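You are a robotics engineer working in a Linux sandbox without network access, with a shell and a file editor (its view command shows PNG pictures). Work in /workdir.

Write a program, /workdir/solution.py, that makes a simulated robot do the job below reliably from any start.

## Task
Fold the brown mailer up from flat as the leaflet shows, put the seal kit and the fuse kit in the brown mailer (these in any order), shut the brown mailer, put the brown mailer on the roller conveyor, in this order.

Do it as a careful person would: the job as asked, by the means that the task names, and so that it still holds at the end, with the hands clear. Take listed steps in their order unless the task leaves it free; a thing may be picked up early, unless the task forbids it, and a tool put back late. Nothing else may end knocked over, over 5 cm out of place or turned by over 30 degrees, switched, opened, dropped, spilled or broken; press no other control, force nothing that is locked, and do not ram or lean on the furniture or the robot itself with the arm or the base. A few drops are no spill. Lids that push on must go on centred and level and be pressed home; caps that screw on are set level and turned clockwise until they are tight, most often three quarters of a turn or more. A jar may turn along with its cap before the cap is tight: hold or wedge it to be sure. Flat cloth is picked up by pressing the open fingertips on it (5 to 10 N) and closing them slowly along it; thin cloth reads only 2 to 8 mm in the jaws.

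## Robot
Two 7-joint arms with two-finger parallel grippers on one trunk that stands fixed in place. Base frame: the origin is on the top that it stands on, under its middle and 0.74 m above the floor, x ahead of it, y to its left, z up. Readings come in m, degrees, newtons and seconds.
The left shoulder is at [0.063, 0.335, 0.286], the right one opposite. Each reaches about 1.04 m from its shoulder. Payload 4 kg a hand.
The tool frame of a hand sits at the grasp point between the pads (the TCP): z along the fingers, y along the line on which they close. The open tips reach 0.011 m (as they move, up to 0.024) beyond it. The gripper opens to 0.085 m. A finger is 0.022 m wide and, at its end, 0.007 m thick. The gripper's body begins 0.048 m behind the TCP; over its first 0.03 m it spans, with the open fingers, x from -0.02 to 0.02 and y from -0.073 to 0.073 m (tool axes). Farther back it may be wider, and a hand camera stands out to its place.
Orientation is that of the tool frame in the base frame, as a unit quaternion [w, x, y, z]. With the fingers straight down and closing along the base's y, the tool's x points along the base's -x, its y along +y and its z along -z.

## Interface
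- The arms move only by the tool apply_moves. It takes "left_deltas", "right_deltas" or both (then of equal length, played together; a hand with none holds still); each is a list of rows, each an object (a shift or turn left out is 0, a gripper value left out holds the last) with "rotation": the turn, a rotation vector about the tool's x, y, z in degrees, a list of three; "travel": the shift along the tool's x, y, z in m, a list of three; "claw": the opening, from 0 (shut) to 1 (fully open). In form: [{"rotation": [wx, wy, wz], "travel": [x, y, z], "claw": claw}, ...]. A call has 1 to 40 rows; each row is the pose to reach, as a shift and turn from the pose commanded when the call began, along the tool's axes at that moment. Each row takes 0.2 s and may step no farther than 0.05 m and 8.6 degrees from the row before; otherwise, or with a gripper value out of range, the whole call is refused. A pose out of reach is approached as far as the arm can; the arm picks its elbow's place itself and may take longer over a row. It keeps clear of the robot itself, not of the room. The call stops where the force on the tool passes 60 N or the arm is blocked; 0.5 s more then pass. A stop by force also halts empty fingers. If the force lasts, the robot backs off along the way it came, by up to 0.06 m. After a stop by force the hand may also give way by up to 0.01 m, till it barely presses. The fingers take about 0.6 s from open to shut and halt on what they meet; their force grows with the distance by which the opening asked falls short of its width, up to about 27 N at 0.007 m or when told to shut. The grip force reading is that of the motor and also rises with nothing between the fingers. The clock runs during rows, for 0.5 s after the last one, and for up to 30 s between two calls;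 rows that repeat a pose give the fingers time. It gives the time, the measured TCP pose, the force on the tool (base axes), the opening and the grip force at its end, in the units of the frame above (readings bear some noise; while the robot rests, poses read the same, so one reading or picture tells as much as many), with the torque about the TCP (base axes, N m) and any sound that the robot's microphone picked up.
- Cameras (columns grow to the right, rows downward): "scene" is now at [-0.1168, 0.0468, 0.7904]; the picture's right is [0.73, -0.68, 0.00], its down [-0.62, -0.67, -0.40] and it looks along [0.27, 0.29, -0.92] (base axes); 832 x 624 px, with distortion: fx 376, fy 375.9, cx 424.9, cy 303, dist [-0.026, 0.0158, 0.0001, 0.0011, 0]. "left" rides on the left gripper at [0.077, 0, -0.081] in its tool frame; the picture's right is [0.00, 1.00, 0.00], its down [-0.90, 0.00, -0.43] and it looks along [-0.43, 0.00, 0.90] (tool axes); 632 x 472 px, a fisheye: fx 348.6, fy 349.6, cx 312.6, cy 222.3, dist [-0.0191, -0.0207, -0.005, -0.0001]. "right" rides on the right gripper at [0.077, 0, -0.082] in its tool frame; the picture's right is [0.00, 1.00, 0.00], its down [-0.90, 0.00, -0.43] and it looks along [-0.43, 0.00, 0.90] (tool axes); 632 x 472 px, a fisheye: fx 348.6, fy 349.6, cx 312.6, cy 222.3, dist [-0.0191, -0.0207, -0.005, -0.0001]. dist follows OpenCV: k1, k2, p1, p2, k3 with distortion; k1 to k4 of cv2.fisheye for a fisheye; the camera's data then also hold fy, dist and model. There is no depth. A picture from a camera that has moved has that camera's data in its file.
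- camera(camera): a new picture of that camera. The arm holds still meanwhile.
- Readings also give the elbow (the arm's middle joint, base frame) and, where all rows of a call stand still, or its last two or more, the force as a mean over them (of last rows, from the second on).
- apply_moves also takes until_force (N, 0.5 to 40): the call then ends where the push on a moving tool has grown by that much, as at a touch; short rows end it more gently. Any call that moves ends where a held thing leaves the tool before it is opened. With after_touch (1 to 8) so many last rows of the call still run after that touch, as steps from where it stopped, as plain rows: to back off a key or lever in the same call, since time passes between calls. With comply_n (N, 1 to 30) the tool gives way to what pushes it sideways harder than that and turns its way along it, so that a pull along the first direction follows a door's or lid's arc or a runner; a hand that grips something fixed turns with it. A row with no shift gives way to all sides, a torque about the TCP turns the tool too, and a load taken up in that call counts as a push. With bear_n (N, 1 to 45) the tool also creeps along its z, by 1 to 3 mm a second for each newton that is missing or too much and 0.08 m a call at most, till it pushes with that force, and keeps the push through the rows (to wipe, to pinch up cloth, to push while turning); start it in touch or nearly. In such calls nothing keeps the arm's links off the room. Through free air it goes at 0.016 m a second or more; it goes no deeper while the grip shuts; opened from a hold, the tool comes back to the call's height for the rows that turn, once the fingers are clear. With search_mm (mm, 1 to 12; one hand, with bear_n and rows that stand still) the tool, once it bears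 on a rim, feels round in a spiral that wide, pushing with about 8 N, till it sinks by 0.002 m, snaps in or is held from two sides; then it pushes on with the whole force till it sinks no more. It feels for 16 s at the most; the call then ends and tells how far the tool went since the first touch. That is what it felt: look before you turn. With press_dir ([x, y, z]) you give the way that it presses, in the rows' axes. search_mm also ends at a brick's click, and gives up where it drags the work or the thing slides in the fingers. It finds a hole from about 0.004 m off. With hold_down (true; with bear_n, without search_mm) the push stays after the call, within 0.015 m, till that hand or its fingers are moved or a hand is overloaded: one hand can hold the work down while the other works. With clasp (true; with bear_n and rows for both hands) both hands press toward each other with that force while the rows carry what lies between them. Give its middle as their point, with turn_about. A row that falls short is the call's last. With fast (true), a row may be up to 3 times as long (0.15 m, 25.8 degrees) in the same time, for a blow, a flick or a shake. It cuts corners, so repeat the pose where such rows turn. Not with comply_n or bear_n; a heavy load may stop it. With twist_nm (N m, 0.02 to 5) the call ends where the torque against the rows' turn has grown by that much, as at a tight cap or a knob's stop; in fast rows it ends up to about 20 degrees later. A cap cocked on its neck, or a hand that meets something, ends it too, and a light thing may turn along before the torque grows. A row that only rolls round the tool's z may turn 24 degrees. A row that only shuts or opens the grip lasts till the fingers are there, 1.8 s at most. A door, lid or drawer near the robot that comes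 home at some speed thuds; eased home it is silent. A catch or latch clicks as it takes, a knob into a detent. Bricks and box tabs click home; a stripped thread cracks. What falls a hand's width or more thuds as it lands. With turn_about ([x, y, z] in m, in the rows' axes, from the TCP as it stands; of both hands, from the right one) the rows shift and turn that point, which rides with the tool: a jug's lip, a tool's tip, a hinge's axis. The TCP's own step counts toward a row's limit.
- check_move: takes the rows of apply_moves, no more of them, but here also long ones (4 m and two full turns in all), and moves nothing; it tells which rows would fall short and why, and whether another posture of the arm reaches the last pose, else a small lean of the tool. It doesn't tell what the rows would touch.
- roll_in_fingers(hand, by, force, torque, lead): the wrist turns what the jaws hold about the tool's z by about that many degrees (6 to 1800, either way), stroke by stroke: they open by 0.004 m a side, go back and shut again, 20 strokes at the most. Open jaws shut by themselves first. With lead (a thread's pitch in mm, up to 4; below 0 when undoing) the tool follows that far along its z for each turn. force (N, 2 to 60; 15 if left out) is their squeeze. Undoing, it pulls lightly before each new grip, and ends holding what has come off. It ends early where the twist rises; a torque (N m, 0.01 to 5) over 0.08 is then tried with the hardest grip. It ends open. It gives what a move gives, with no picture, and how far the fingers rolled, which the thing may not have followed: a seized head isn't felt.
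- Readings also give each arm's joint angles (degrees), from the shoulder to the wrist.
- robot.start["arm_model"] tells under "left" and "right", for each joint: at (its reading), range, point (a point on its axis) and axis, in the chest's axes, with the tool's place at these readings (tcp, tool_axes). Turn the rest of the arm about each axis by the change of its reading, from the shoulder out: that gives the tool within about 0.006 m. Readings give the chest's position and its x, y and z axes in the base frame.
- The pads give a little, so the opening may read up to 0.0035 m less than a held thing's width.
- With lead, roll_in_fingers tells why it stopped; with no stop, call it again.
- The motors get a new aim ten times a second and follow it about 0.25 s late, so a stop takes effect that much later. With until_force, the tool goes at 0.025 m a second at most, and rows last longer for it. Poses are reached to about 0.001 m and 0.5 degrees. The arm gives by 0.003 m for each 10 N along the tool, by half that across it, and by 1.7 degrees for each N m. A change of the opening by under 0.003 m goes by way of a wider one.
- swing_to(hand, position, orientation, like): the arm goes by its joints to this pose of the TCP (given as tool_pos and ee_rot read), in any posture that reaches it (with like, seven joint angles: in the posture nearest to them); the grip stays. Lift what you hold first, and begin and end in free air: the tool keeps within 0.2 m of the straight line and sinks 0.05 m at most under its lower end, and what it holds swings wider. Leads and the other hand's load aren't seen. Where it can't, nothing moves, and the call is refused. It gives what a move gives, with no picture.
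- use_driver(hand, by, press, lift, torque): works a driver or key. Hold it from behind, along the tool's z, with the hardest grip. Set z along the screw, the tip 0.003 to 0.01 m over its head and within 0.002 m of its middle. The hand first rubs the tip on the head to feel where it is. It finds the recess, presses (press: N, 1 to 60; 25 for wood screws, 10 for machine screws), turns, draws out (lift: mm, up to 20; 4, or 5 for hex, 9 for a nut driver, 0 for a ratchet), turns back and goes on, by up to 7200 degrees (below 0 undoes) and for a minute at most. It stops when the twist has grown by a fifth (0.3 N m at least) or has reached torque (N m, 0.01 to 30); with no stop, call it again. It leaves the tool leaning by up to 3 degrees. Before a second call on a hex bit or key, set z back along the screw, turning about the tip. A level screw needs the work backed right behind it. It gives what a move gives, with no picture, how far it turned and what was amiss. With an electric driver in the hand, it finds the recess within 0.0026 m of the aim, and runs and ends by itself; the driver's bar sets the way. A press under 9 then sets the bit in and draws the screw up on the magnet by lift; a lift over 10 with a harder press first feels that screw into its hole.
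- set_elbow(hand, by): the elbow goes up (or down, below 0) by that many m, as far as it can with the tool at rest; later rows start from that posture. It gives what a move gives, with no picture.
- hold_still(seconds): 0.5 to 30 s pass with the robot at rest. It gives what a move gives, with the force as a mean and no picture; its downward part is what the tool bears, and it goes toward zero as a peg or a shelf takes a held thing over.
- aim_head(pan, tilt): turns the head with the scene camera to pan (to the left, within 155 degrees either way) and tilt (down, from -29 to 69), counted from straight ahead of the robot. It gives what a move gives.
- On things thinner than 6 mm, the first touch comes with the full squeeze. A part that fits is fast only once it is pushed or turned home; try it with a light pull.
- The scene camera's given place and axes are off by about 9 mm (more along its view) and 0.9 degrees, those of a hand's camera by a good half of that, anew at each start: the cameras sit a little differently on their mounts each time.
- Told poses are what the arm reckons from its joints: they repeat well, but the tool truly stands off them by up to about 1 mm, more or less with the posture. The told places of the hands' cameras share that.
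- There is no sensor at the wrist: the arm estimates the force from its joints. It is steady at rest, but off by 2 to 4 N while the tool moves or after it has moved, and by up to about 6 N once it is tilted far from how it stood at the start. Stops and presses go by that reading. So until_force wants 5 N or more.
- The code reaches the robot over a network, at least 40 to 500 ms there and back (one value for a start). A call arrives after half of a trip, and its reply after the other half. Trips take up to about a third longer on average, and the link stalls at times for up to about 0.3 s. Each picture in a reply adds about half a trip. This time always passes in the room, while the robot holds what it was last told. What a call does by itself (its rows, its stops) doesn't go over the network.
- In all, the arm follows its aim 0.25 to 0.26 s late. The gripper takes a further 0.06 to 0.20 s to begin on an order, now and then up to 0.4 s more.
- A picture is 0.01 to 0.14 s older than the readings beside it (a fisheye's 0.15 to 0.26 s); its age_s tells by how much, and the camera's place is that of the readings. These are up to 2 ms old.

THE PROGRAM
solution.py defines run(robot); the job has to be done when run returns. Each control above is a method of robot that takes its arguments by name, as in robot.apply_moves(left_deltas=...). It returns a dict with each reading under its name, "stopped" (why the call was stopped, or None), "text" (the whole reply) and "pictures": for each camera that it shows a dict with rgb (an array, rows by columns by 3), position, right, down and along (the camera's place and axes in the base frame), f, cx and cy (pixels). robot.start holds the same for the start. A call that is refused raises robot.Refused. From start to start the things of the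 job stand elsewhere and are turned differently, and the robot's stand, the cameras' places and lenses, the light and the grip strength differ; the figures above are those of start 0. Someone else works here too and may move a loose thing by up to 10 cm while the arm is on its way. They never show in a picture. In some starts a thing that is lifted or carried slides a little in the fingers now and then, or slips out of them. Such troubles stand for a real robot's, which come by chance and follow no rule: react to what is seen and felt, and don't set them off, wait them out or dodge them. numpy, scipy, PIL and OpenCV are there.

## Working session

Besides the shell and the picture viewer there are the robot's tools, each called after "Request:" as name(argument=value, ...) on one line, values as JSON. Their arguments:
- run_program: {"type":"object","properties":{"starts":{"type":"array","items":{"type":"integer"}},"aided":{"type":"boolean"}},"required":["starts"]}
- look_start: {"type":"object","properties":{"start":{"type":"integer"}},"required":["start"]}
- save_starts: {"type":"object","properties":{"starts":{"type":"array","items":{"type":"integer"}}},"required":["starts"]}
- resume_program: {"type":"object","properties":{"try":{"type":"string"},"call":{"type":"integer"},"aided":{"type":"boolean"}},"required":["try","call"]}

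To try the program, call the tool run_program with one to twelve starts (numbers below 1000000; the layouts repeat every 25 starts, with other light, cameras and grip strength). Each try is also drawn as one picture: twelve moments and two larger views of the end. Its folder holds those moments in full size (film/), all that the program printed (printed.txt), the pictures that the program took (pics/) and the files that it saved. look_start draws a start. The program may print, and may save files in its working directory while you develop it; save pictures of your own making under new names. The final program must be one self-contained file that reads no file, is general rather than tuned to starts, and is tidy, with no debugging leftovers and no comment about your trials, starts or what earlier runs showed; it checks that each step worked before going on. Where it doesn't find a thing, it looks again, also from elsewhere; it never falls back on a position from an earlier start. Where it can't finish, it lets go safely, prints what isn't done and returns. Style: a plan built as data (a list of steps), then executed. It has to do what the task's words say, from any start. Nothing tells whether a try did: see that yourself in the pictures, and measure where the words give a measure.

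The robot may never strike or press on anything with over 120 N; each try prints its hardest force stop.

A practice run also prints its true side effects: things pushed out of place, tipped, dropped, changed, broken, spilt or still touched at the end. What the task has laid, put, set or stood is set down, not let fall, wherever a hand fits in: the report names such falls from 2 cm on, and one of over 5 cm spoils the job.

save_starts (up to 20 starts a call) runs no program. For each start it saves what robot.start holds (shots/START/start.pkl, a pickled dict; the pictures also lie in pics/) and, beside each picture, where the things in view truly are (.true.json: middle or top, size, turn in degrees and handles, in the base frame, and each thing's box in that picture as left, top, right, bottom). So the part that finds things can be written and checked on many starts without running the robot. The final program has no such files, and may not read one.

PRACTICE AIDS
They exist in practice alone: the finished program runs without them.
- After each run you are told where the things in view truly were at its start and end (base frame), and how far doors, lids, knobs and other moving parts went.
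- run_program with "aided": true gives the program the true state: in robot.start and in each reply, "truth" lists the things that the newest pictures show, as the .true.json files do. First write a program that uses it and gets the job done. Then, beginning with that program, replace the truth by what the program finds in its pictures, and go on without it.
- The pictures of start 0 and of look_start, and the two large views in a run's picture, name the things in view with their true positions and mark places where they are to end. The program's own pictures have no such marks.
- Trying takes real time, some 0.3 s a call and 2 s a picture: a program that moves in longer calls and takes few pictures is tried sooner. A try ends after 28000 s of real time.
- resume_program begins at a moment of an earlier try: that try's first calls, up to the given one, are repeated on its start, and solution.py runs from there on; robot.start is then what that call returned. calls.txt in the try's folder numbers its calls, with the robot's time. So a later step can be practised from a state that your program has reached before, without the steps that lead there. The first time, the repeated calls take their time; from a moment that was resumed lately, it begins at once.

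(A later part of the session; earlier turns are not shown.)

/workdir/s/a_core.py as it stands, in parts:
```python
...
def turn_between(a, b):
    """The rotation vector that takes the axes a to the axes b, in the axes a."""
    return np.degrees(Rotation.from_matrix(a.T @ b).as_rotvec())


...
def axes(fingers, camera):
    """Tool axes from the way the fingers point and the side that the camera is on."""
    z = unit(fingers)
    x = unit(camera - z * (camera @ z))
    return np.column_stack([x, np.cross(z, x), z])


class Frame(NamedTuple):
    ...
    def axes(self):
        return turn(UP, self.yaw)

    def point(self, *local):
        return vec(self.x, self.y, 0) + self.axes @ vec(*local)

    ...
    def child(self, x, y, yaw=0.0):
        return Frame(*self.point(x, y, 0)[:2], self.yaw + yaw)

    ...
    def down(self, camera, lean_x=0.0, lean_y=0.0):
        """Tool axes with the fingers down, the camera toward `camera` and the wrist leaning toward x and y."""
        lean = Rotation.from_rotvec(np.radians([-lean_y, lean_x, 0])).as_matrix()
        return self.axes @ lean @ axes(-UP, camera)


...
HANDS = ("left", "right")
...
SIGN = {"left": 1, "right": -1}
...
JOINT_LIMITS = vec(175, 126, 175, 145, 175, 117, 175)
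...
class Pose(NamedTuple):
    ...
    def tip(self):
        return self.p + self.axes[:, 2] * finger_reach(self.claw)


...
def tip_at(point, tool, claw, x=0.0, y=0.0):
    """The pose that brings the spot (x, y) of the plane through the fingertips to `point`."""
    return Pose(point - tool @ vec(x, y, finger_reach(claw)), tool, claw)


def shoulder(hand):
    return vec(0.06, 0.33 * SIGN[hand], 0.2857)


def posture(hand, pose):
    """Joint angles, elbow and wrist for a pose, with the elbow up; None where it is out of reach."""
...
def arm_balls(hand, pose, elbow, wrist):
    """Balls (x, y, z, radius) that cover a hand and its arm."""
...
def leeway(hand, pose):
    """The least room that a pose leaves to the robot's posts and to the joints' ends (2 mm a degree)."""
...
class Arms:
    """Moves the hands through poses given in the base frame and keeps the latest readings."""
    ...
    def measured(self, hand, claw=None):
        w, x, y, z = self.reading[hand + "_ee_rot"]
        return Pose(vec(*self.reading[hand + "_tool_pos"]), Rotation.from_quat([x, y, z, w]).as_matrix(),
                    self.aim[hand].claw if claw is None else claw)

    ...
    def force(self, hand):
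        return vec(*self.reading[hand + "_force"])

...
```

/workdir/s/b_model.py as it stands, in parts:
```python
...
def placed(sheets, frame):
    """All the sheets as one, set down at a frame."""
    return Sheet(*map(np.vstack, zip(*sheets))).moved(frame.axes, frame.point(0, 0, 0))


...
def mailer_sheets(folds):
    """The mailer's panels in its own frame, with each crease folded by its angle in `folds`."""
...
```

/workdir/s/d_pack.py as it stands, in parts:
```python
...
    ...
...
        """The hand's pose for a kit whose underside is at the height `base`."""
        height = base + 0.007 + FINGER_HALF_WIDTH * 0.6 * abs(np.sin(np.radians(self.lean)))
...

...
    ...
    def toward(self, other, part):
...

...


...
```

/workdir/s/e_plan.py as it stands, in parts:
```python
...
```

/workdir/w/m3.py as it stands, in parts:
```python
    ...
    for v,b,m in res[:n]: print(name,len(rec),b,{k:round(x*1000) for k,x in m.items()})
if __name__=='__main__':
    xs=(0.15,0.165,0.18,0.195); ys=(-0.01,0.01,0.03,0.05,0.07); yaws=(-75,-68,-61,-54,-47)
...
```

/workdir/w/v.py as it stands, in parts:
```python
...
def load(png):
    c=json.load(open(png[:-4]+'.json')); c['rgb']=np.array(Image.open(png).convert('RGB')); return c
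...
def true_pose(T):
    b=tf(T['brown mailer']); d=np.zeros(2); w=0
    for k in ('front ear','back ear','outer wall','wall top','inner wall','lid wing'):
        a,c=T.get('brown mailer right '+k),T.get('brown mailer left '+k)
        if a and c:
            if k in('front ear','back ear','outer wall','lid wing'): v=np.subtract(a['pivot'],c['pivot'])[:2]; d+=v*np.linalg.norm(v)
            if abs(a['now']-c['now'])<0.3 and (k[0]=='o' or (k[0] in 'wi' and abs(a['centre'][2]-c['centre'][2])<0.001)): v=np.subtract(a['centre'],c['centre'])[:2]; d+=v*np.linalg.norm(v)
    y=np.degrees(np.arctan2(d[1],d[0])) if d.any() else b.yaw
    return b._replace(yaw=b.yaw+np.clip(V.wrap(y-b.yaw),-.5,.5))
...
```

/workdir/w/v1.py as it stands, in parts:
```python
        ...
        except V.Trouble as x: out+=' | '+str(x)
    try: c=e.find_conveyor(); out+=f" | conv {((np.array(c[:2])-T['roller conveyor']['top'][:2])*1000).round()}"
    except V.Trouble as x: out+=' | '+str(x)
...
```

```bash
    """Takes the front wall between the fingers of the hand that is best placed and slides the mailer through the stops."""
    box = eyes.box

    def pinching(grip, frame, z=0.03, claw=0.0):
        _, along, camera, lean = grip
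        tool = frame.down(camera * X, lean, -1)
        return tip_at(frame.point(along, -FLOOR_Y - 0.0005, 0.03), tool, claw).backed((z - 0.03) / -tool[2, 2])

    frames = [a.toward(b, t) for a, b in zip([box] + stops, stops) for t in np.linspace(0, 1, 12)]
    grip = max(itertools.product(HANDS, (-0.05, -0.025, 0.025, 0.05), (1, -1), (0, -12, 12)),
               key=lambda g: path_leeway(g[0], [pinching(g, f, claw=0.4) for f in frames]) - abs(g[3]) / 4000)
    hand = grip[0]
    arms.travel(hand, pinching(grip, box, 0.09, 0.4))
    eyes.confirm(hand)
    expect(not arms.feel(hand, pinching(grip, box, claw=0.4), 10, 0.005), "the fingers came down on the front wall")
    arms.move(hand, pinching(grip, box), pause=3)
    expect(0.001 < arms.width(hand) < 0.005, "the front wall is not between the fingers")
    arms.move(hand, *[pinching(grip, f) for f in frames], step=0.012, twist=4)
    arms.move(hand, pinching(grip, stops[-1], claw=0.4), pause=2)
    arms.move(hand, pinching(grip, stops[-1], 0.11, 0.4))
    eyes.box = stops[-1]


def bring(arms, eyes, way):
    """Slides the mailer along what is left of a way, unless it stands at the end of it."""
    def short_of_end(frame):
        return abs(wrap(frame.yaw - way[-1].yaw))

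    if not eyes.box.near(way[-1], 0.012, 5):
        slide(arms, eyes, [stop for stop in way[:-1] if short_of_end(stop) < short_of_end(eyes.box)] + [way[-1]])
        arms.withdraw()
        expect(eyes.find_mailer().near(way[-1], 0.012, 5), "the mailer did not slide to its place")


# ---------------------------------------------------------------- the kits

class Transfer(NamedTuple):
    """A way to move a kit, held across its width with the camera toward its x; `lean` and `shift` are along the kit."""
    hand: str
    lean: float
    shift: float
    start: Frame
    end: Frame

    def pose(self, place, base, gap):
        """The hand's pose for a kit whose underside is at the height `base`."""
        height = base + 0.007 + FINGER_HALF_WIDTH * 0.6 * abs(np.sin(np.radians(self.lean)))
        return tip_at(place.point(self.shift, 0, height), place.down(X, self.lean), gap / OPENING)

    def path(self, via, base, height, gap):
        """The poses that lift the kit to `height`, carry it over by way of a spot and lower it to just above `base`."""
        middle = self.start.toward(self.end, 0.5)
        middle = Frame(*via, middle.yaw) if via else middle
        over = [a.toward(b, t) for a, b in ((self.start, middle), (middle, self.end)) for t in np.linspace(0, 1, 4)]
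        return [self.pose(self.start, 0, gap), *(self.pose(place, height, gap) for place in over), self.pose(self.end, base + 0.012, gap)]


def move_kit(arms, eyes, kit, target, via, base, height, holds):
    """Picks a kit up from the table, in whichever of the holds leaves most room, and sets it down at the target."""
    wide = kit.width + 0.02

    def merit(way):
        room = path_leeway(way.hand, way.path(via, base, height, wide))
        return min(0.025, room) - abs(way.lean) / 5000 - abs(way.shift) / 4 - abs(wrap(way.start.yaw - way.end.yaw)) / 1e5

    place = eyes.kits.pop(kit, None) or eyes.find_kit(kit)
    for _ in range(3):
        way = max((Transfer(hand, *held, place.child(0, 0, first), target.child(0, 0, last))
                   for hand, held, first, last in itertools.product(HANDS, holds, (0, 180), (0, 180))), key=merit)
        hand = way.hand
        expect(path_leeway(hand, way.path(via, base, height, wide)) > -0.005, f"the {kit.name} is out of reach")
        arms.rest(OTHER[hand], 75)
        arms.travel(hand, way.pose(way.start, 0.1, wide))
        arms.wait(0.5)
        expect(place := eyes.kit_in(eyes.view(hand), kit, way.start, 0.13), f"the {kit.name} is not where it was")
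        place = place._replace(yaw=way.start.yaw + wrap(2 * (place.yaw - way.start.yaw)) / 2)
        if place.near(way.start, 0.015, 10):
            break
        arms.rest(hand)
    else:
        raise Trouble(f"the {kit.name} does not keep its place")

    way = way._replace(start=place)
    grasp, *path = (pose.opened(0) for pose in way.path(via, base, height, kit.width))
    arms.move(hand, way.pose(place, 0.03, wide))
    expect(not arms.feel(hand, way.pose(place, 0, wide), 8, 0.004), f"the fingers came down on the {kit.name}")
    arms.move(hand, grasp, pause=2)
    expect(abs(arms.width(hand) - kit.width) < 0.006, f"the {kit.name} is not between the fingers")
    stopped = arms.play({hand: arms.rows(hand, path, step=0.018)})
    expect(not stopped and arms.width(hand) > kit.width / 2, f"the {kit.name} did not get there: {stopped}")
    arms.feel(hand, path[-1].shifted(-0.018 * UP), 5)
    loose = arms.aim[hand].shifted(0.001 * UP).opened((kit.width + 0.005) / OPENING)
    arms.move(hand, loose, pause=3)
    arms.move(hand, loose.shifted(0.1 * UP), step=0.015)
    return hand


def park_kit(arms, eyes, kit, target, via):
    """Puts a kit down where it is out of the way of the folding."""
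    hand = move_kit(arms, eyes, kit, target, via, 0, 0.03, list(itertools.product((0, -15, 15, -30, 30, -42), (0, -0.02, 0.02))))
    expect(place := eyes.kit_in(eyes.view(hand), kit, target, 0.03), f"the {kit.name} does not lie where it was put")
    eyes.kits[kit] = place


def pack_kit(arms, eyes, kit, yaw, base):
    """Lays a kit in the middle of the open mailer, coming in over the end that is nearer to it."""
    if not eyes.is_packed(kit):
        box, place = eyes.box, eyes.kits.get(kit) or eyes.find_kit(kit)
        via = min((box.child(0.22 * side, 0) for side in (1, -1)), key=lambda end: np.hypot(end.x - place.x, end.y - place.y))
        move_kit(arms, eyes, kit, box.child(0, 0.001, yaw), via[:2], base, 0.085, [(0, 0)])
        arms.withdraw()
        expect(eyes.is_packed(kit), f"the {kit.name} is not seen in the mailer")


# ---------------------------------------------------------------- carrying the mailer

class Clasp(NamedTuple):
    """The shut mailer between the two hands: its place, the height of its floor, and how far each hand presses in."""
    place: Frame
    base: float
    squeeze: float

    def toward(self, other, part):
        return Clasp(self.place.toward(other.place, part), *(a + part * (b - a) for a, b in zip(self[1:], other[1:])))

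    def pose(self, hand, far_hand):
        """The pose of a hand against its end; the hand that is farther from the conveyor leans far out."""
        box, side = self.place, -SIGN[hand]
        tool = turn(box.way(-1, 0, 0), 28) @ box.down(-side * X, side * (42 if hand == far_hand else 6))
        return tip_at(box.point(side * (FLOOR_X + CARD / 2 - self.squeeze), 0, self.base + 0.034), tool, 0.55, FINGER_HALF_WIDTH)


def carry_to_conveyor(arms, eyes, conveyor, via):
    """Clasps the mailer by its ends, lifts it round the arm's foot by way of two spots and sets it down on the rollers."""
    box, goal, tight = eyes.box, Frame(min(conveyor.x + 0.14, 0.18), conveyor.y, -90), 0.006
    far_hand = "right" if conveyor.y > 0 else "left"

    def go(*stops, step=0.015, **options):
        clasps = []
        for a, b in zip(stops, stops[1:]):
            length = np.linalg.norm([a.place.x - b.place.x, a.place.y - b.place.y, a.base - b.base, wrap(a.place.yaw - b.place.yaw) / 200])
            count = int(length / step + abs(a.squeeze - b.squeeze) / 0.002) + 1
            clasps += [a.toward(b, part) for part in np.arange(1, count + 1) / count]
        return arms.play({hand: [clasp.pose(hand, far_hand) for clasp in clasps] for hand in HANDS}, **options)

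    def shift(shifts, **options):
        return arms.play({hand: arms.rows(hand, [arms.aim[hand].shifted(shifts[hand])], 0.003) for hand in HANDS}, **options)

    def held():
        return (arms.force("left") - arms.force("right"))[1] > 6

    expect(all(leeway(hand, Clasp(box, 0, -0.02).pose(hand, far_hand)) > 0 for hand in HANDS), "the mailer is out of reach")
    for hand in HANDS:
        arms.travel(hand, Clasp(box, 0.08, -0.02).pose(hand, far_hand))
    eyes.confirm(far_hand)
    expect(not go(Clasp(box, 0.08, -0.02), Clasp(box, 0, -0.02), step=0.005, until_force=10), "a hand came down on the mailer")
    try:
        go(Clasp(box, 0, -0.02), Clasp(box, 0, tight), Clasp(box, 0, tight), Clasp(box, 0.015, tight), step=0.005)
        expect(held(), "the mailer is not between the hands")
        stopped = go(Clasp(box, 0.015, tight), Clasp(box, 0.18, tight), *(Clasp(Frame(*spot, goal.yaw), 0.2, tight) for spot in via),
                     Clasp(goal._replace(x=max(goal.x, 0.2)), 0.16, tight), Clasp(goal, 0.1, tight), Clasp(goal, ROLLER_TOP + 0.025, tight))
        expect(not stopped and held(), f"the mailer did not get to the conveyor: {stopped}")
    finally:
        if held():
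            depth = min(arms.aim[hand].tip[2] for hand in HANDS) - 0.025
            shift({hand: -depth * UP for hand in HANDS}, until_force=6)
        shift({hand: 0.025 * SIGN[hand] * Y for hand in HANDS})
    arms.play({hand: arms.rows(hand, [arms.aim[hand].shifted(0.1 * UP)]) for hand in HANDS})
    arms.withdraw()
    expect(eyes.is_on_conveyor(goal), "the mailer is not seen on the conveyor")
E
cat > s/e_plan.py <<'E'


# ---------------------------------------------------------------- the plan

class Bench(NamedTuple):
    """Where the work is done. A way is a list of frames to slide the mailer through; it is worked on at the last one."""
    parking: list       # where the kits wait, the farther spot first
    parking_via: tuple  # the spot they are carried over on the way there, if any
    dragging: list      # the spots that the flat blank is drawn to
    front: str          # the hand that raises the front wall
    back: tuple         # hand, way
    ears: list          # hand, side, way
    sides: list         # hand, side, way
    tuck: tuple         # hand, side, way
    wings: list         # hand, side, way
    packing: list       # way
    shutting: tuple     # hand, side, way
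    carrying: list      # the spots that the shut mailer is carried over


TURNED_LEFT, TURNED_RIGHT, SQUARE = Frame(0.19, 0, -46), Frame(0.19, 0, -134), Frame(0.2, 0, -90)

OPEN_BENCH = Bench(
    parking=[Frame(0.175, -0.34, 0), Frame(0.165, -0.262, 0)], parking_via=(),
    dragging=[(0.215, 0.14)], front="left", back=("left", [Frame(0.21, 0.03, 20), TURNED_LEFT]),
    ears=[("right", 1, [TURNED_LEFT]), ("left", -1, [SQUARE, TURNED_RIGHT])],
    sides=[("left", -1, [TURNED_RIGHT]), ("right", 1, [SQUARE, TURNED_LEFT])],
    tuck=("right", -1, [SQUARE]), wings=[("right", 1, [SQUARE]), ("left", -1, [SQUARE])],
    packing=[SQUARE], shutting=("left", 1, [SQUARE]), carrying=[(0.29, 0.12), (0.3, 0.4)])

LEAFLET_BENCH = OPEN_BENCH


class Step(NamedTuple):
    """What is to be done, along which way the mailer is brought first, and the folds that it must show afterwards.

    A fold below zero is one that bends back in passing: it is measured, but not asked for.
    """
    says: str
    act: Callable
    args: tuple
    way: list = []
    folds: dict = {}


def make_plan(bench, kits, conveyor):
    """The steps of the job, in the leaflet's order."""
    def both_ears(wall, angle):
        return {(wall + " ear", side): angle for side in (1, -1)}

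    first_spot = bench.parking[0]
    nearest_first = sorted(kits, key=lambda kit: np.hypot(kits[kit].x - first_spot.x, kits[kit].y - first_spot.y))
    return [
        *(Step(f"put the {kit.name} aside", park_kit, (kit, spot, bench.parking_via)) for kit, spot in zip(nearest_first, bench.parking)),
        *(Step("draw the blank into the open", drag_blank, (bench.front, spot)) for spot in bench.dragging),
        Step("raise the front wall", raise_front_wall, (bench.front,), [], {"front": 92, **both_ears("front", -28)}),
        Step("raise the back wall", raise_back_wall, bench.back[:1], bench.back[1], {"back": 90, "lid": -41, **both_ears("back", -40)}),
        *(Step("fold in the ears of one end", fold_ears, (hand, side), way, {("front ear", side): 86, ("back ear", side): 86})
          for hand, side, way in bench.ears),
        *(Step("roll in the wall of one end", fold_side, (hand, side), way, {("outer", side): 90, ("rim", side): 88, ("inner", side): 91})
          for hand, side, way in bench.sides),
        Step("bend the tuck flap", crease_tuck, bench.tuck[:2], bench.tuck[2], {"tuck": 74}),
        *(Step("bend a wing of the lid", crease_wing, (hand, side), way, {("wing", side): 94}) for hand, side, way in bench.wings),
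        Step("put the fuse kit in the mailer", pack_kit, (FUSE_KIT, 90, CARD), bench.packing),
        Step("put the seal kit in the mailer", pack_kit, (SEAL_KIT, 0, CARD + KIT_HEIGHT), bench.packing),
        Step("shut the mailer", shut_lid, bench.shutting[:2], bench.shutting[2], {"lid": 90}),
        Step("put the mailer on the conveyor", carry_to_conveyor, (conveyor, bench.carrying))]


def survey(arms, eyes):
    """Looks the table over and makes the plan."""
    arms.note(arms.robot.aim_head(pan=0, tilt=66))
    arms.withdraw()
    eyes.calibrate(2)
    eyes.note_clutter()
    kits = {kit: eyes.find_kit(kit) for kit in (FUSE_KIT, SEAL_KIT)}
    return make_plan(LEAFLET_BENCH if eyes.leaflet_ahead() else OPEN_BENCH, kits, eyes.find_conveyor())


def perform(arms, eyes, step, again):
    """Does one step and checks the folds that it should leave."""
    if step.way or step.folds or again:
        eyes.find_mailer({crease: eyes.folds.get(crease, 0) for crease in step.folds} if again else {})
    if step.way:
        bring(arms, eyes, step.way)
    step.act(arms, eyes, *step.args)
    arms.withdraw()
    if step.folds:
        eyes.find_mailer(step.folds)
        wrong = [crease for crease, angle in step.folds.items() if angle > 0 and abs(eyes.folds[crease] - angle) > 18]
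        expect(not wrong, f"these folds are not as they should be: {wrong}")


def persist(arms, what, action):
    """Tries an action up to three times, drawing the hands back after each failure."""
    for attempt in range(3):
        try:
            return action(attempt > 0)
        except (Trouble, arms.robot.Refused) as trouble:
            print(f"Could not {what}: {trouble}.")
            arms.withdraw(broken_off=True)
    raise Trouble(f"could not {what}")


def run(robot):
    arms = Arms(robot)
    eyes, plan = Eyes(robot, arms), []
    try:
        plan = persist(arms, "look the table over", lambda again: survey(arms, eyes))
        while plan:
            arms.sounds = ""
            persist(arms, plan[0].says, lambda again: perform(arms, eyes, plan[0], again))
            plan.pop(0)
        print("The mailer is folded, packed, shut and on the conveyor.")
    except (Trouble, robot.Refused) as trouble:
        print(f"Stopped: {trouble}. Not done: {'; '.join(step.says for step in plan) or 'the whole job'}.")
E
sed -i 's/^from typing import NamedTuple/from typing import Callable, NamedTuple/' s/a_core.py
mv s/exp.py old/exp_old.py
cat > w/mk <<'E'
cd /workdir; if [ "$1" = final ]; then cat s/a_*.py s/b_*.py s/c_*.py s/d_*.py s/e_*.py > solution.py; else cat s/a_*.py s/b_*.py s/c_*.py s/d_*.py s/e_*.py s/dev.py > solution.py; fi; python3 -m py_compile solution.py
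E
sed -n 1,30p runs/038_start21/printed.txt
```

```text
w t=987 | [0.189, -0.001] -90.0
lid 56 t=1028 |l e=[ 0 -1  1] F=[2 0 2] w=0.0853 | [0.189, -0.001] -89.0 B=91 F=88 LFe=90 Lw=95 Lt=88 lid=53 Ri=91 Rw=94 Ro=90 Rt=88 tuck=74
tuck (56, 55, 0.034, 0) t=1030 |l e=[-1 -1  1] F=[-1 -1  3] w=0.0503 | [0.189, -0.001] -89.0 Li=91
tuck (57, 75, 0.034, 0) t=1033 |l e=[ 0 -1  0] F=[-1 -2  4] w=0.0629 | [0.189, -0.001] -89.0 lid=54 tuck=78
tuck (58, 95, 0.033, -3) t=1035 |l e=[-1 -1  0] F=[-2  0  2] w=0.0598 | [0.189, -0.001] -89.0 lid=56 tuck=96
tuck (58, 114, 0.031, -5) t=1037 |l e=[ 0 -1  1] F=[1 1 1] w=0.0513 | [0.189, -0.001] -89.0 lid=54 RFe=90 tuck=114
tuck (63, 112, 0.029, -5) t=1039 |l e=[ 0 -1  1] F=[1 0 4] w=0.0544 | [0.189, -0.001] -90.0 lid=59
tuck (69, 106, 0.026, -5) t=1042 |l e=[ 0 -1  1] F=[0 0 4] w=0.0612 | [0.189, -0.001] -90.0 lid=65 tuck=110
lid 70 t=1043 |l e=[ 1 -1  1] F=[5 1 4] w=0.0765 | [0.189, 0.0] -89.0 tuck=103
lid 78 t=1045 |l e=[ 0 -1  1] F=[2 0 2] w=0.0598 | [0.187, 0.0] -88.0 lid=75 tuck=100
lid 86 t=1046 |l e=[ 0 -2  0] F=[ 2 -1  3] w=0.0524 | [0.187, 0.0] -88.0 lid=84 tuck=95
lid 92 t=1048 |l e=[ 0 -1  1] F=[-1  0  3] w=0.052 | [0.187, 0.0] -88.0 lid=90 tuck=89
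lid free t=1060 |l e=[ 0 -1  1] F=[0 0 0] w=0.052 | [0.187, 0.001] -88.0
lid pressed t=1068 |l e=[0 0 0] F=[0 0 2] w=0.0 |r e=[  0   0 -21] F=[ 0 -3  1] w=0.0 | [0.187, 0.004] -88.0 lid=91 tuck=88
shut t=1076 |l e=[0 0 0] F=[0 0 0] w=0.0 | [0.187, 0.004] -88.0
end t=1098 | [0.187, 0.004] -88.0
clasp t=1119 |l e=[-1  6  0] F=[-1 14  2] w=0.0469 |r e=[ 0 -5  0] F=[  1 -20   3] w=0.0473 | [0.186, 0.005] -88.0 Lo=90
lifted t=1121 |l e=[-1  6  0] F=[-2 14 -1] w=0.0469 |r e=[ 0 -4 -1] F=[  2 -19   0] w=0.0473 | [0.185, 0.005, 0.031] -88.0
over t=1135 |l e=[2 6 1] F=[-2 11  2] w=0.0469 |r e=[ 0 -5 -2] F=[  1 -16   0] w=0.0473 | [0.181, 0.576, 0.077] -91.0 tilt 1
down t=1139 |l e=[0 0 0] F=[-1  1  4] w=0.0469 |r e=[0 0 0] F=[ 1 -6  2] w=0.0469 | [0.181, 0.576, 0.052] -90.0
done t=1161 | [0.181, 0.576, 0.052] -90.0
```

```bash
cd /workdir; python3 - <<'E'
p='s/d_pack.py'; s=open(p).read()
s=s.replace('''        return (arms.force("left") - arms.force("right"))[1] > 6
''','''        barely = [Clasp(box, 0, 0.6 * tight).pose(hand, far_hand).p for hand in HANDS]
        return np.linalg.norm(arms.measured("left").p - arms.measured("right").p) > np.linalg.norm(barely[0] - barely[1])
''')
open(p,'w').write(s)
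E
cat > w/mock.py <<'E'
import sys,types,json,glob,traceback,itertools,numpy as np
from scipy.spatial.transform import Rotation as Rot
S=types.ModuleType('S')
for f in sorted(glob.glob('/workdir/s/[a-e]_*.py')): exec(compile(open(f).read(),f,'exec'),S.__dict__)
F=S.Frame; FAILS=[]
def soft(c,m):
    if not c and ('reach' in m or 'room' in m or 'no way' in m): FAILS.append(m)
S.expect=soft
LEAF={2:(0.442,-0.133,-93),3:(0.468,-0.208,-98),19:(0.475,-0.188,-95)}
def board(b,L):  # balls vs leaflet (local y away from the robot)
    f=F(*L); q=(b[:,:3]-f.point(0,0,0))@f.axes; u,x,z=q.T; x=x+0.0965
    t=np.clip(x*0.49+z*0.872,0,0.305); d=np.hypot(x-0.49*t,z-0.872*t); d=np.where((x>0)&(x<0.193)&(z<x*1.78)&(z<0.265),0,d)
    return np.min(np.hypot(d,np.maximum(0,abs(u)-0.21))-b[:,3])
def boxdist(b,f,hx,hy,hz):
    q=(b[:,:3]-f.point(0,0,0))@f.axes; d=np.maximum(0,np.c_[abs(q[:,0])-hx,abs(q[:,1])-hy,q[:,2]-hz]); return np.min(np.linalg.norm(d,axis=1)-b[:,3])
def layout(s):
    T={}
    for f in glob.glob(f'/workdir/shots/{s}/pics/*.true.json'):
        J=json.load(open(f)); T.update({t['name']:t for t in (J['things'] if isinstance(J,dict) else J)})
    fr=lambda t:F(*t['centre'][:2],t['yaw'])
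    return fr(T['brown mailer']),{k:fr(T[k.name]) for k in (S.FUSE_KIT,S.SEAL_KIT)},F(*T['roller conveyor']['top'][:2],0)
class FakeEyes:
    def __init__(s,m,box,kits): s.m=m; s.box=box; s.kits=dict(kits); s.true=dict(kits); s.folds={}; s.packed=set()
    def find_mailer(s,expected=()): s.folds.update(expected); s.m.mailer(s.box); return s.box
    def confirm(s,h): pass
    def view(s,c): pass
    def kit_in(s,v,kit,near,d): s.true.pop(kit,0); (d<0.1) and s.true.update({kit:near}); return near
    def find_kit(s,k): return s.true[k]
    def is_packed(s,k): return k not in s.true
    def is_on_conveyor(s,p): return True
class Mock:
    Refused=RuntimeError
    def __init__(s,box,kits={},conv=None,leaf=None):
        s.P={h:S.Pose(F(*S.shoulder(h)[:2],25*S.SIGN[h]).point(.34,0,.34),F(0,0,25*S.SIGN[h]).down(S.X),0) for h in S.HANDS}; s.t=0; s.start=s.reply(); s.log={}; s.q={}; s.where={}
        s.leaf,s.conv=leaf,conv; s.eyes=FakeEyes(s,box,kits); s.arms=S.Arms(s)
    def reply(s,stop=None):
        r=dict(stopped=stop,time=s.t,text='',heard='click click')
        for h,p in s.P.items():
            x,y,z,w=Rot.from_matrix(p.axes).as_quat(); r.update({h+'_tool_pos':p.p,h+'_ee_rot':[w,x,y,z],h+'_width':max(.0097,p.claw*.085),h+'_force':[0,0,0]})
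        return r
    def low(s,k,v,h=None):
        if v<s.log.get(k,9):
            s.log[k]=v
            if v<0.006: s.where[k]=([f'{f.name}:{f.lineno}' for f in traceback.extract_stack() if '/s/' in f.filename and f.name not in('play','move','perform')][-2:],s.P[h].tip.round(3) if h else '')
    def mailer(s,box,folds=None,base=0):
        pts=S.placed(S.mailer_sheets(folds or s.eyes.folds),box).points+base*S.UP; b=np.c_[pts,np.zeros(len(pts))]
        if s.leaf: s.low('M.leaf',board(b,s.leaf))
        for k in s.eyes.true: s.low('M.kit',boxdist(b,s.eyes.true[k],k.length/2,k.width/2,0.017))
        if s.conv: s.low('M.conv',boxdist(b,s.conv,0.215,0.118,0.06))
        hi=pts[pts[:,2]>0.006]
        if len(hi): s.low('M.post',min(np.hypot(np.hypot(hi[:,0]-x,hi[:,1]-y),np.maximum(0,np.maximum(hi[:,2]-t,bo-hi[:,2]))).min()-r for x,y,r,bo,t in S.POSTS))
    def check(s,hs):
        B={}
        for h,p in s.P.items():
            f=S.posture(h,p)
            if f is None: s.low(h[0]+'.reach',-1,h); return
            B[h]=S.arm_balls(h,p,f[1],f[2])
            if h in hs:
                m=S.JOINT_LIMITS-abs(f[0])
                for j in (0,3,5,6): s.low(f'{h[0]}.J{j+1}',m[j]/1000,h)
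                if h in s.q and abs(s.q[h]-f[0]).max()>100: s.low(h[0]+'.JUMP',-1,h)
                s.q[h]=f[0]; L=S.JOINT_LIMITS.copy(); S.JOINT_LIMITS+=999; s.low(h[0]+'.post',S.leeway(h,p),h); S.JOINT_LIMITS[:]=L
                if s.leaf: s.low(h[0]+'.leaf',board(B[h],s.leaf),h)
                if p.tip[2]<0.06 and not (s.eyes.kits.keys()!=s.eyes.true.keys() and p.claw<0.01):
                    for k in s.eyes.kits: s.low(h[0]+'.kit',boxdist(B[h],s.eyes.kits[k],k.length/2,k.width/2,0.017),h)
        a,b=B.values(); s.low('arms',(np.linalg.norm(a[:,None,:3]-b[None,:,:3],axis=2)-a[:,None,3]-b[None,:,3]).min(),list(hs)[0])
    def apply_moves(s,left_deltas=None,right_deltas=None,until_force=None,**kw):
        D={h:d for h,d in (('left',left_deltas),('right',right_deltas)) if d}; P0=dict(s.P)
        for k in range(len(next(iter(D.values())))):
            for h,d in D.items():
                p=P0[h]; last=s.P[h]; s.P[h]=S.Pose(p.p+p.axes@d[k]['travel'],p.axes@Rot.from_rotvec(np.radians(d[k]['rotation'])).as_matrix(),d[k]['claw'])
                assert np.linalg.norm(s.P[h].p-last.p)<0.05 and np.linalg.norm(S.turn_between(last.axes,s.P[h].axes))<8.6,'row too long'
            s.t+=.2; s.check(D)
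            if until_force and s.P[h].tip[2]<0.002: return s.reply('touch')
            if until_force and len(D)==2 and abs(s.P[h].p[1])>0.3 and s.P[h].tip[2]<0.085: return s.reply('touch')
        if kw.get('bear_n')==8: d=0.45*(s.P[h].p-P0[h].p); b=s.eyes.box; s.eyes.box=F(b.x+d[0],b.y+d[1],b.yaw)
        return s.reply()
    def swing_to(s,hand,position,orientation,like=None):
        w,x,y,z=orientation; s.P[hand]=S.Pose(np.array(position),Rot.from_quat([x,y,z,w]).as_matrix(),s.P[hand].claw); s.q.pop(hand,0); s.t+=4; s.check([hand]); return s.reply()
    def hold_still(s,seconds): s.t+=seconds; return s.reply()
    def show(s,tag,lim=0.02):
        o=' '.join(f'{k}={v*1000:.0f}' for k,v in sorted(s.log.items()) if v<(0.008 if '.J' in k else lim))
        if o or FAILS: print(f'  {tag[:22]:22s} t={s.t:4.0f}',o,*set(FAILS))
        for k,v in sorted(s.log.items()):
            if v<0.003: print('        ',k,*s.where[k])
        s.log={}; FAILS.clear()
_slide=S.slide
def slide(arms,eyes,stops):
    for a,b in zip([eyes.box]+stops,stops):
        for t in np.linspace(0,1,10): eyes.m.mailer(a.toward(b,t))
    _slide(arms,eyes,stops); eyes.m.show('  slide %.0f'%stops[-1].yaw)
S.slide=slide
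def whole(n,first=0,last=99,bench=None,lim=0.02):
    box,kits,conv=layout(n); m=Mock(box,kits,conv,LEAF.get(n)); print('start',n)
    for st in S.make_plan(bench or (S.LEAFLET_BENCH if n in LEAF else S.OPEN_BENCH),kits,conv)[first:last]:
        S.perform(m.arms,m.eyes,st,False); m.show(st.says,lim)
    return m
if __name__=='__main__':
    for n in map(int,sys.argv[2:]): whole(n,0,int(sys.argv[1]))
E
time python3 w/mock.py 99 21
```

```text
start 21
  put the seal kit aside t=  61 l.kit=11
  raise the front wall   t= 122 arms=11
    slide -46            t= 142 M.post=-0
         M.post ['bring:63'] 
  raise the back wall    t= 224 M.post=14 r.J4=4
  fold in the ears of on t= 278 M.post=14
    slide -134           t= 295 M.post=14 l.post=12
  fold in the ears of on t= 355 l.post=20
  roll in the wall of on t= 431 arms=9 r.J4=6
    slide -46            t= 448 l.post=12
  roll in the wall of on t= 529 arms=9 l.J4=6
  bend a wing of the lid t= 631 l.J4=7 r.J4=5
  bend a wing of the lid t= 678 l.J4=5 r.J4=7
  put the fuse kit in th t= 712 arms=18 l.kit=3 l.post=11
  shut the mailer        t= 807 l.J7=3 l.post=18 r.J4=5
  put the mailer on the  t= 851 r.J4=2
         r.J4 ['carry_to_conveyor:190', 'go:177'] [ 0.197 -0.118  0.07 ]
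real	0m5.124s
user	0m4.894s
sys	0m0.156s
```

```bash
cd /workdir; time python3 w/mock.py 5 0 1 4 5 6 7 8 9 10 11 12 13 14 15 16 17 18 20 22 23 24 | grep -v "raise the back" | cut -c1-150
```

```text
start 0
  put the fuse kit aside t=  62 l.kit=9
  raise the front wall   t= 140 arms=11
    slide -46            t= 159 M.post=-0
         M.post ['bring:63'] 
start 1
  put the seal kit aside t=  30 l.J6=6 l.kit=13
  put the fuse kit aside t=  61 l.kit=10
  raise the front wall   t= 140 arms=11
    slide -46            t= 162 M.post=-0
         M.post ['bring:63'] 
start 4
  put the seal kit aside t=  61 l.kit=10 l.post=-13 the seal kit is out of reach
         l.post ['park_kit:133', 'move_kit:118'] [ 0.023 -0.112  0.085]
  raise the front wall   t= 141 arms=11
    slide -46            t= 161 M.post=-0
         M.post ['bring:63'] 
start 5
  put the fuse kit aside t=  31 l.post=19
  put the seal kit aside t=  61 l.kit=11
  raise the front wall   t= 141 arms=11
    slide -46            t= 163 M.post=-0
         M.post ['bring:63'] 
start 6
  put the fuse kit aside t=  32 l.post=19
  put the seal kit aside t=  62 l.kit=10
  raise the front wall   t= 123 arms=5 r.post=14
    slide -46            t= 145 M.post=-0
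         M.post ['bring:63'] 
start 7
  put the fuse kit aside t=  31 l.post=19
  put the seal kit aside t=  62 l.kit=11
  raise the front wall   t= 142 arms=-7 r.post=-1
         arms ['raise_front_wall:99'] [0.304 0.128 0.034]
         r.post ['withdraw:342', 'let_go:323'] [0.182 0.213 0.124]
    slide -46            t= 161 M.post=-0
         M.post ['bring:63'] 
start 8
  put the fuse kit aside t=  62 l.kit=10
  raise the front wall   t= 124 arms=11
    slide -46            t= 143 M.post=-0
         M.post ['bring:63'] 
start 9
  put the fuse kit aside t=  62 l.kit=10
  raise the front wall   t= 142 arms=11
    slide -46            t= 161 M.post=-0
         M.post ['bring:63'] 
start 10
  put the fuse kit aside t=  62 l.J7=-0 l.kit=7 l.post=-1
         l.J7 ['move_kit:119', 'feel:269'] [ 0.034 -0.141  0.01 ]
         l.post ['move_kit:106', 'travel:308'] [ 0.034 -0.141  0.11 ]
  raise the front wall   t= 141 arms=11 l.J4=7
    slide -46            t= 162 M.post=-0
         M.post ['bring:63'] 
start 11
  put the fuse kit aside t=  32 l.J7=6
  put the seal kit aside t=  64 l.kit=11
  raise the front wall   t= 125 M.conv=14 arms=11
    slide -46            t= 146 M.conv=14 M.post=-0
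         M.post ['bring:63'] 
start 12
  put the seal kit aside t=  32 l.post=9
  put the fuse kit aside t=  62 l.kit=10
  raise the front wall   t= 159 arms=11
    slide -46            t= 181 M.post=-0
         M.post ['bring:63'] 
start 13
  put the seal kit aside t=  61 l.kit=11
  raise the front wall   t= 141 arms=11
    slide -46            t= 161 M.post=-0
         M.post ['bring:63'] 
start 14
  put the seal kit aside t=  62 l.kit=11
  raise the front wall   t= 124 arms=-11 r.post=14
         arms ['raise_front_wall:99'] [0.368 0.199 0.034]
    slide -46            t= 145 M.post=-0
         M.post ['bring:63'] 
start 15
  put the fuse kit aside t=  62 l.kit=7 l.post=5
  raise the front wall   t= 143 arms=11 r.post=19
    slide -46            t= 162 M.post=-0
         M.post ['bring:63'] 
start 16
  put the fuse kit aside t=  62 l.J6=6 l.kit=7
  raise the front wall   t= 143 arms=11 r.post=9
    slide -46            t= 162 M.post=-0
         M.post ['bring:63'] 
start 17
  put the seal kit aside t=  32 l.post=16
  put the fuse kit aside t=  63 l.kit=10
  raise the front wall   t= 143 arms=11
    slide -46            t= 161 M.post=-0
         M.post ['bring:63'] 
start 18
  put the fuse kit aside t=  62 l.kit=10
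  raise the front wall   t= 142 arms=11
    slide -46            t= 161 M.post=-0
         M.post ['bring:63'] 
start 20
  put the fuse kit aside t=  62 l.J6=1 l.kit=4 l.post=-5 the fuse kit is out of reach
         l.J6 ['rest:315', 'travel:299'] [ 0.229 -0.198  0.3  ]
         l.post ['move_kit:119', 'feel:269'] [ 0.012 -0.108  0.019]
  raise the front wall   t= 142 arms=11 r.post=19
    slide -46            t= 164 M.post=-0
         M.post ['bring:63'] 
start 22
  put the fuse kit aside t=  62 l.kit=10
  raise the front wall   t= 123 arms=11
    slide -46            t= 145 M.post=-0
         M.post ['bring:63'] 
start 23
  put the fuse kit aside t=  62 l.kit=7 l.post=-11 the fuse kit is out of reach
         l.post ['move_kit:119', 'feel:269'] [ 0.026 -0.101  0.025]
  raise the front wall   t= 140 arms=11
    slide -46            t= 160 M.post=-0
         M.post ['bring:63'] 
start 24
  put the fuse kit aside t=  61 l.kit=9
  raise the front wall   t= 122 arms=11 r.post=16
    slide -46            t= 142 M.post=-0
         M.post ['bring:63'] 
real	0m40.685s
user	0m40.469s
sys	0m0.062s
```

```bash
cd /workdir; cat > w/m7.py <<'E'
from mock import *
X,Y,UP=S.X,S.Y,S.UP
def pose(place,lean,shift,tilt,gap,base=0):
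    h=base+0.007+0.011*0.6*abs(np.sin(np.radians(lean)))
    return S.tip_at(place.point(shift,0,h),place.down(X,lean,tilt),gap/0.085)
for n in (0,4,7,10,15,16,17,19,20,23,3):
    box,kits,conv=layout(n)
    for k,f in kits.items():
        if f.x>0.09: continue
        for tilts in ((0,),(0,-8,8)):
            R=[]
            for hand,first,lean,shift,tilt in itertools.product(S.HANDS,(0,180),range(-48,49,4),(0,-.01,.01,-.02,.02),tilts):
                R.append((min(S.leeway(hand,pose(f.child(0,0,first),lean,shift,tilt,k.width+0.02,b)) for b in (0,0.1)),hand,first,lean,shift,tilt))
            R.sort(reverse=True); print(n,k.name,f,[(round(r[0]*1000),)+r[1:] for r in R[:2]])
E
cd w; python3 m7.py
```

```text
0 fuse kit Frame(x=0.03, y=-0.098, yaw=157.0) [(42, 'left', 180, 48, 0.02, 0), (42, 'left', 0, -48, -0.02, 0)]
0 fuse kit Frame(x=0.03, y=-0.098, yaw=157.0) [(45, 'left', 180, 48, 0.02, -8), (45, 'left', 0, -48, -0.02, 8)]
4 seal kit Frame(x=0.023, y=-0.112, yaw=112.0) [(3, 'right', 180, -4, -0.01, 0), (2, 'right', 180, -4, 0, 0)]
4 seal kit Frame(x=0.023, y=-0.112, yaw=112.0) [(24, 'left', 180, 28, -0.02, 8), (23, 'left', 180, 28, -0.01, 8)]
7 fuse kit Frame(x=0.061, y=-0.151, yaw=-14.0) [(51, 'left', 180, -16, -0.01, 0), (51, 'left', 0, 16, 0.01, 0)]
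7 fuse kit Frame(x=0.061, y=-0.151, yaw=-14.0) [(53, 'left', 0, 12, 0.02, 8), (53, 'left', 180, -12, -0.02, -8)]
10 fuse kit Frame(x=0.034, y=-0.141, yaw=77.0) [(3, 'right', 180, -8, -0.02, 0), (3, 'right', 0, 16, -0.02, 0)]
10 fuse kit Frame(x=0.034, y=-0.141, yaw=77.0) [(33, 'left', 180, -28, 0.02, 8), (30, 'left', 180, -24, 0.01, 8)]
15 fuse kit Frame(x=-0.004, y=-0.131, yaw=42.0) [(21, 'left', 180, -28, 0.02, 0), (17, 'left', 180, -32, 0.02, 0)]
15 fuse kit Frame(x=-0.004, y=-0.131, yaw=42.0) [(28, 'left', 180, -24, 0.02, 8), (25, 'left', 0, 24, -0.02, -8)]
16 fuse kit Frame(x=0.046, y=-0.106, yaw=3.0) [(37, 'right', 0, 48, 0.02, 0), (37, 'left', 180, -48, -0.02, 0)]
16 fuse kit Frame(x=0.046, y=-0.106, yaw=3.0) [(40, 'left', 180, -48, -0.02, 8), (40, 'left', 0, 48, 0.02, -8)]
17 seal kit Frame(x=0.032, y=-0.175, yaw=2.0) [(44, 'left', 180, -48, -0.02, 0), (44, 'left', 0, 48, 0.02, 0)]
17 seal kit Frame(x=0.032, y=-0.175, yaw=2.0) [(48, 'left', 0, 40, 0.02, 8), (48, 'left', 0, 36, 0.02, 8)]
19 seal kit Frame(x=-0.004, y=0.151, yaw=118.0) [(7, 'left', 180, 20, -0.02, 0), (6, 'left', 0, -12, -0.02, 0)]
19 seal kit Frame(x=-0.004, y=0.151, yaw=118.0) [(32, 'right', 0, -36, 0.02, -8), (31, 'right', 0, -32, 0.01, -8)]
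20 fuse kit Frame(x=0.012, y=-0.108, yaw=-163.0) [(25, 'right', 0, 48, 0.02, 0), (25, 'left', 0, 48, 0.02, 0)]
20 fuse kit Frame(x=0.012, y=-0.108, yaw=-163.0) [(25, 'right', 0, 48, 0.02, 0), (25, 'left', 0, 48, 0.02, 0)]
23 fuse kit Frame(x=0.026, y=-0.101, yaw=22.0) [(18, 'right', 180, 48, 0.02, 0), (18, 'left', 180, 48, 0.02, 0)]
23 fuse kit Frame(x=0.026, y=-0.101, yaw=22.0) [(18, 'right', 180, 48, 0.02, 0), (18, 'left', 180, 48, 0.02, 0)]
3 seal kit Frame(x=0.016, y=0.155, yaw=-8.0) [(48, 'right', 180, -40, -0.02, 0), (48, 'right', 0, 40, 0.02, 0)]
3 seal kit Frame(x=0.016, y=0.155, yaw=-8.0) [(50, 'right', 180, -24, -0.02, -8), (50, 'right', 0, 24, 0.02, 8)]
```

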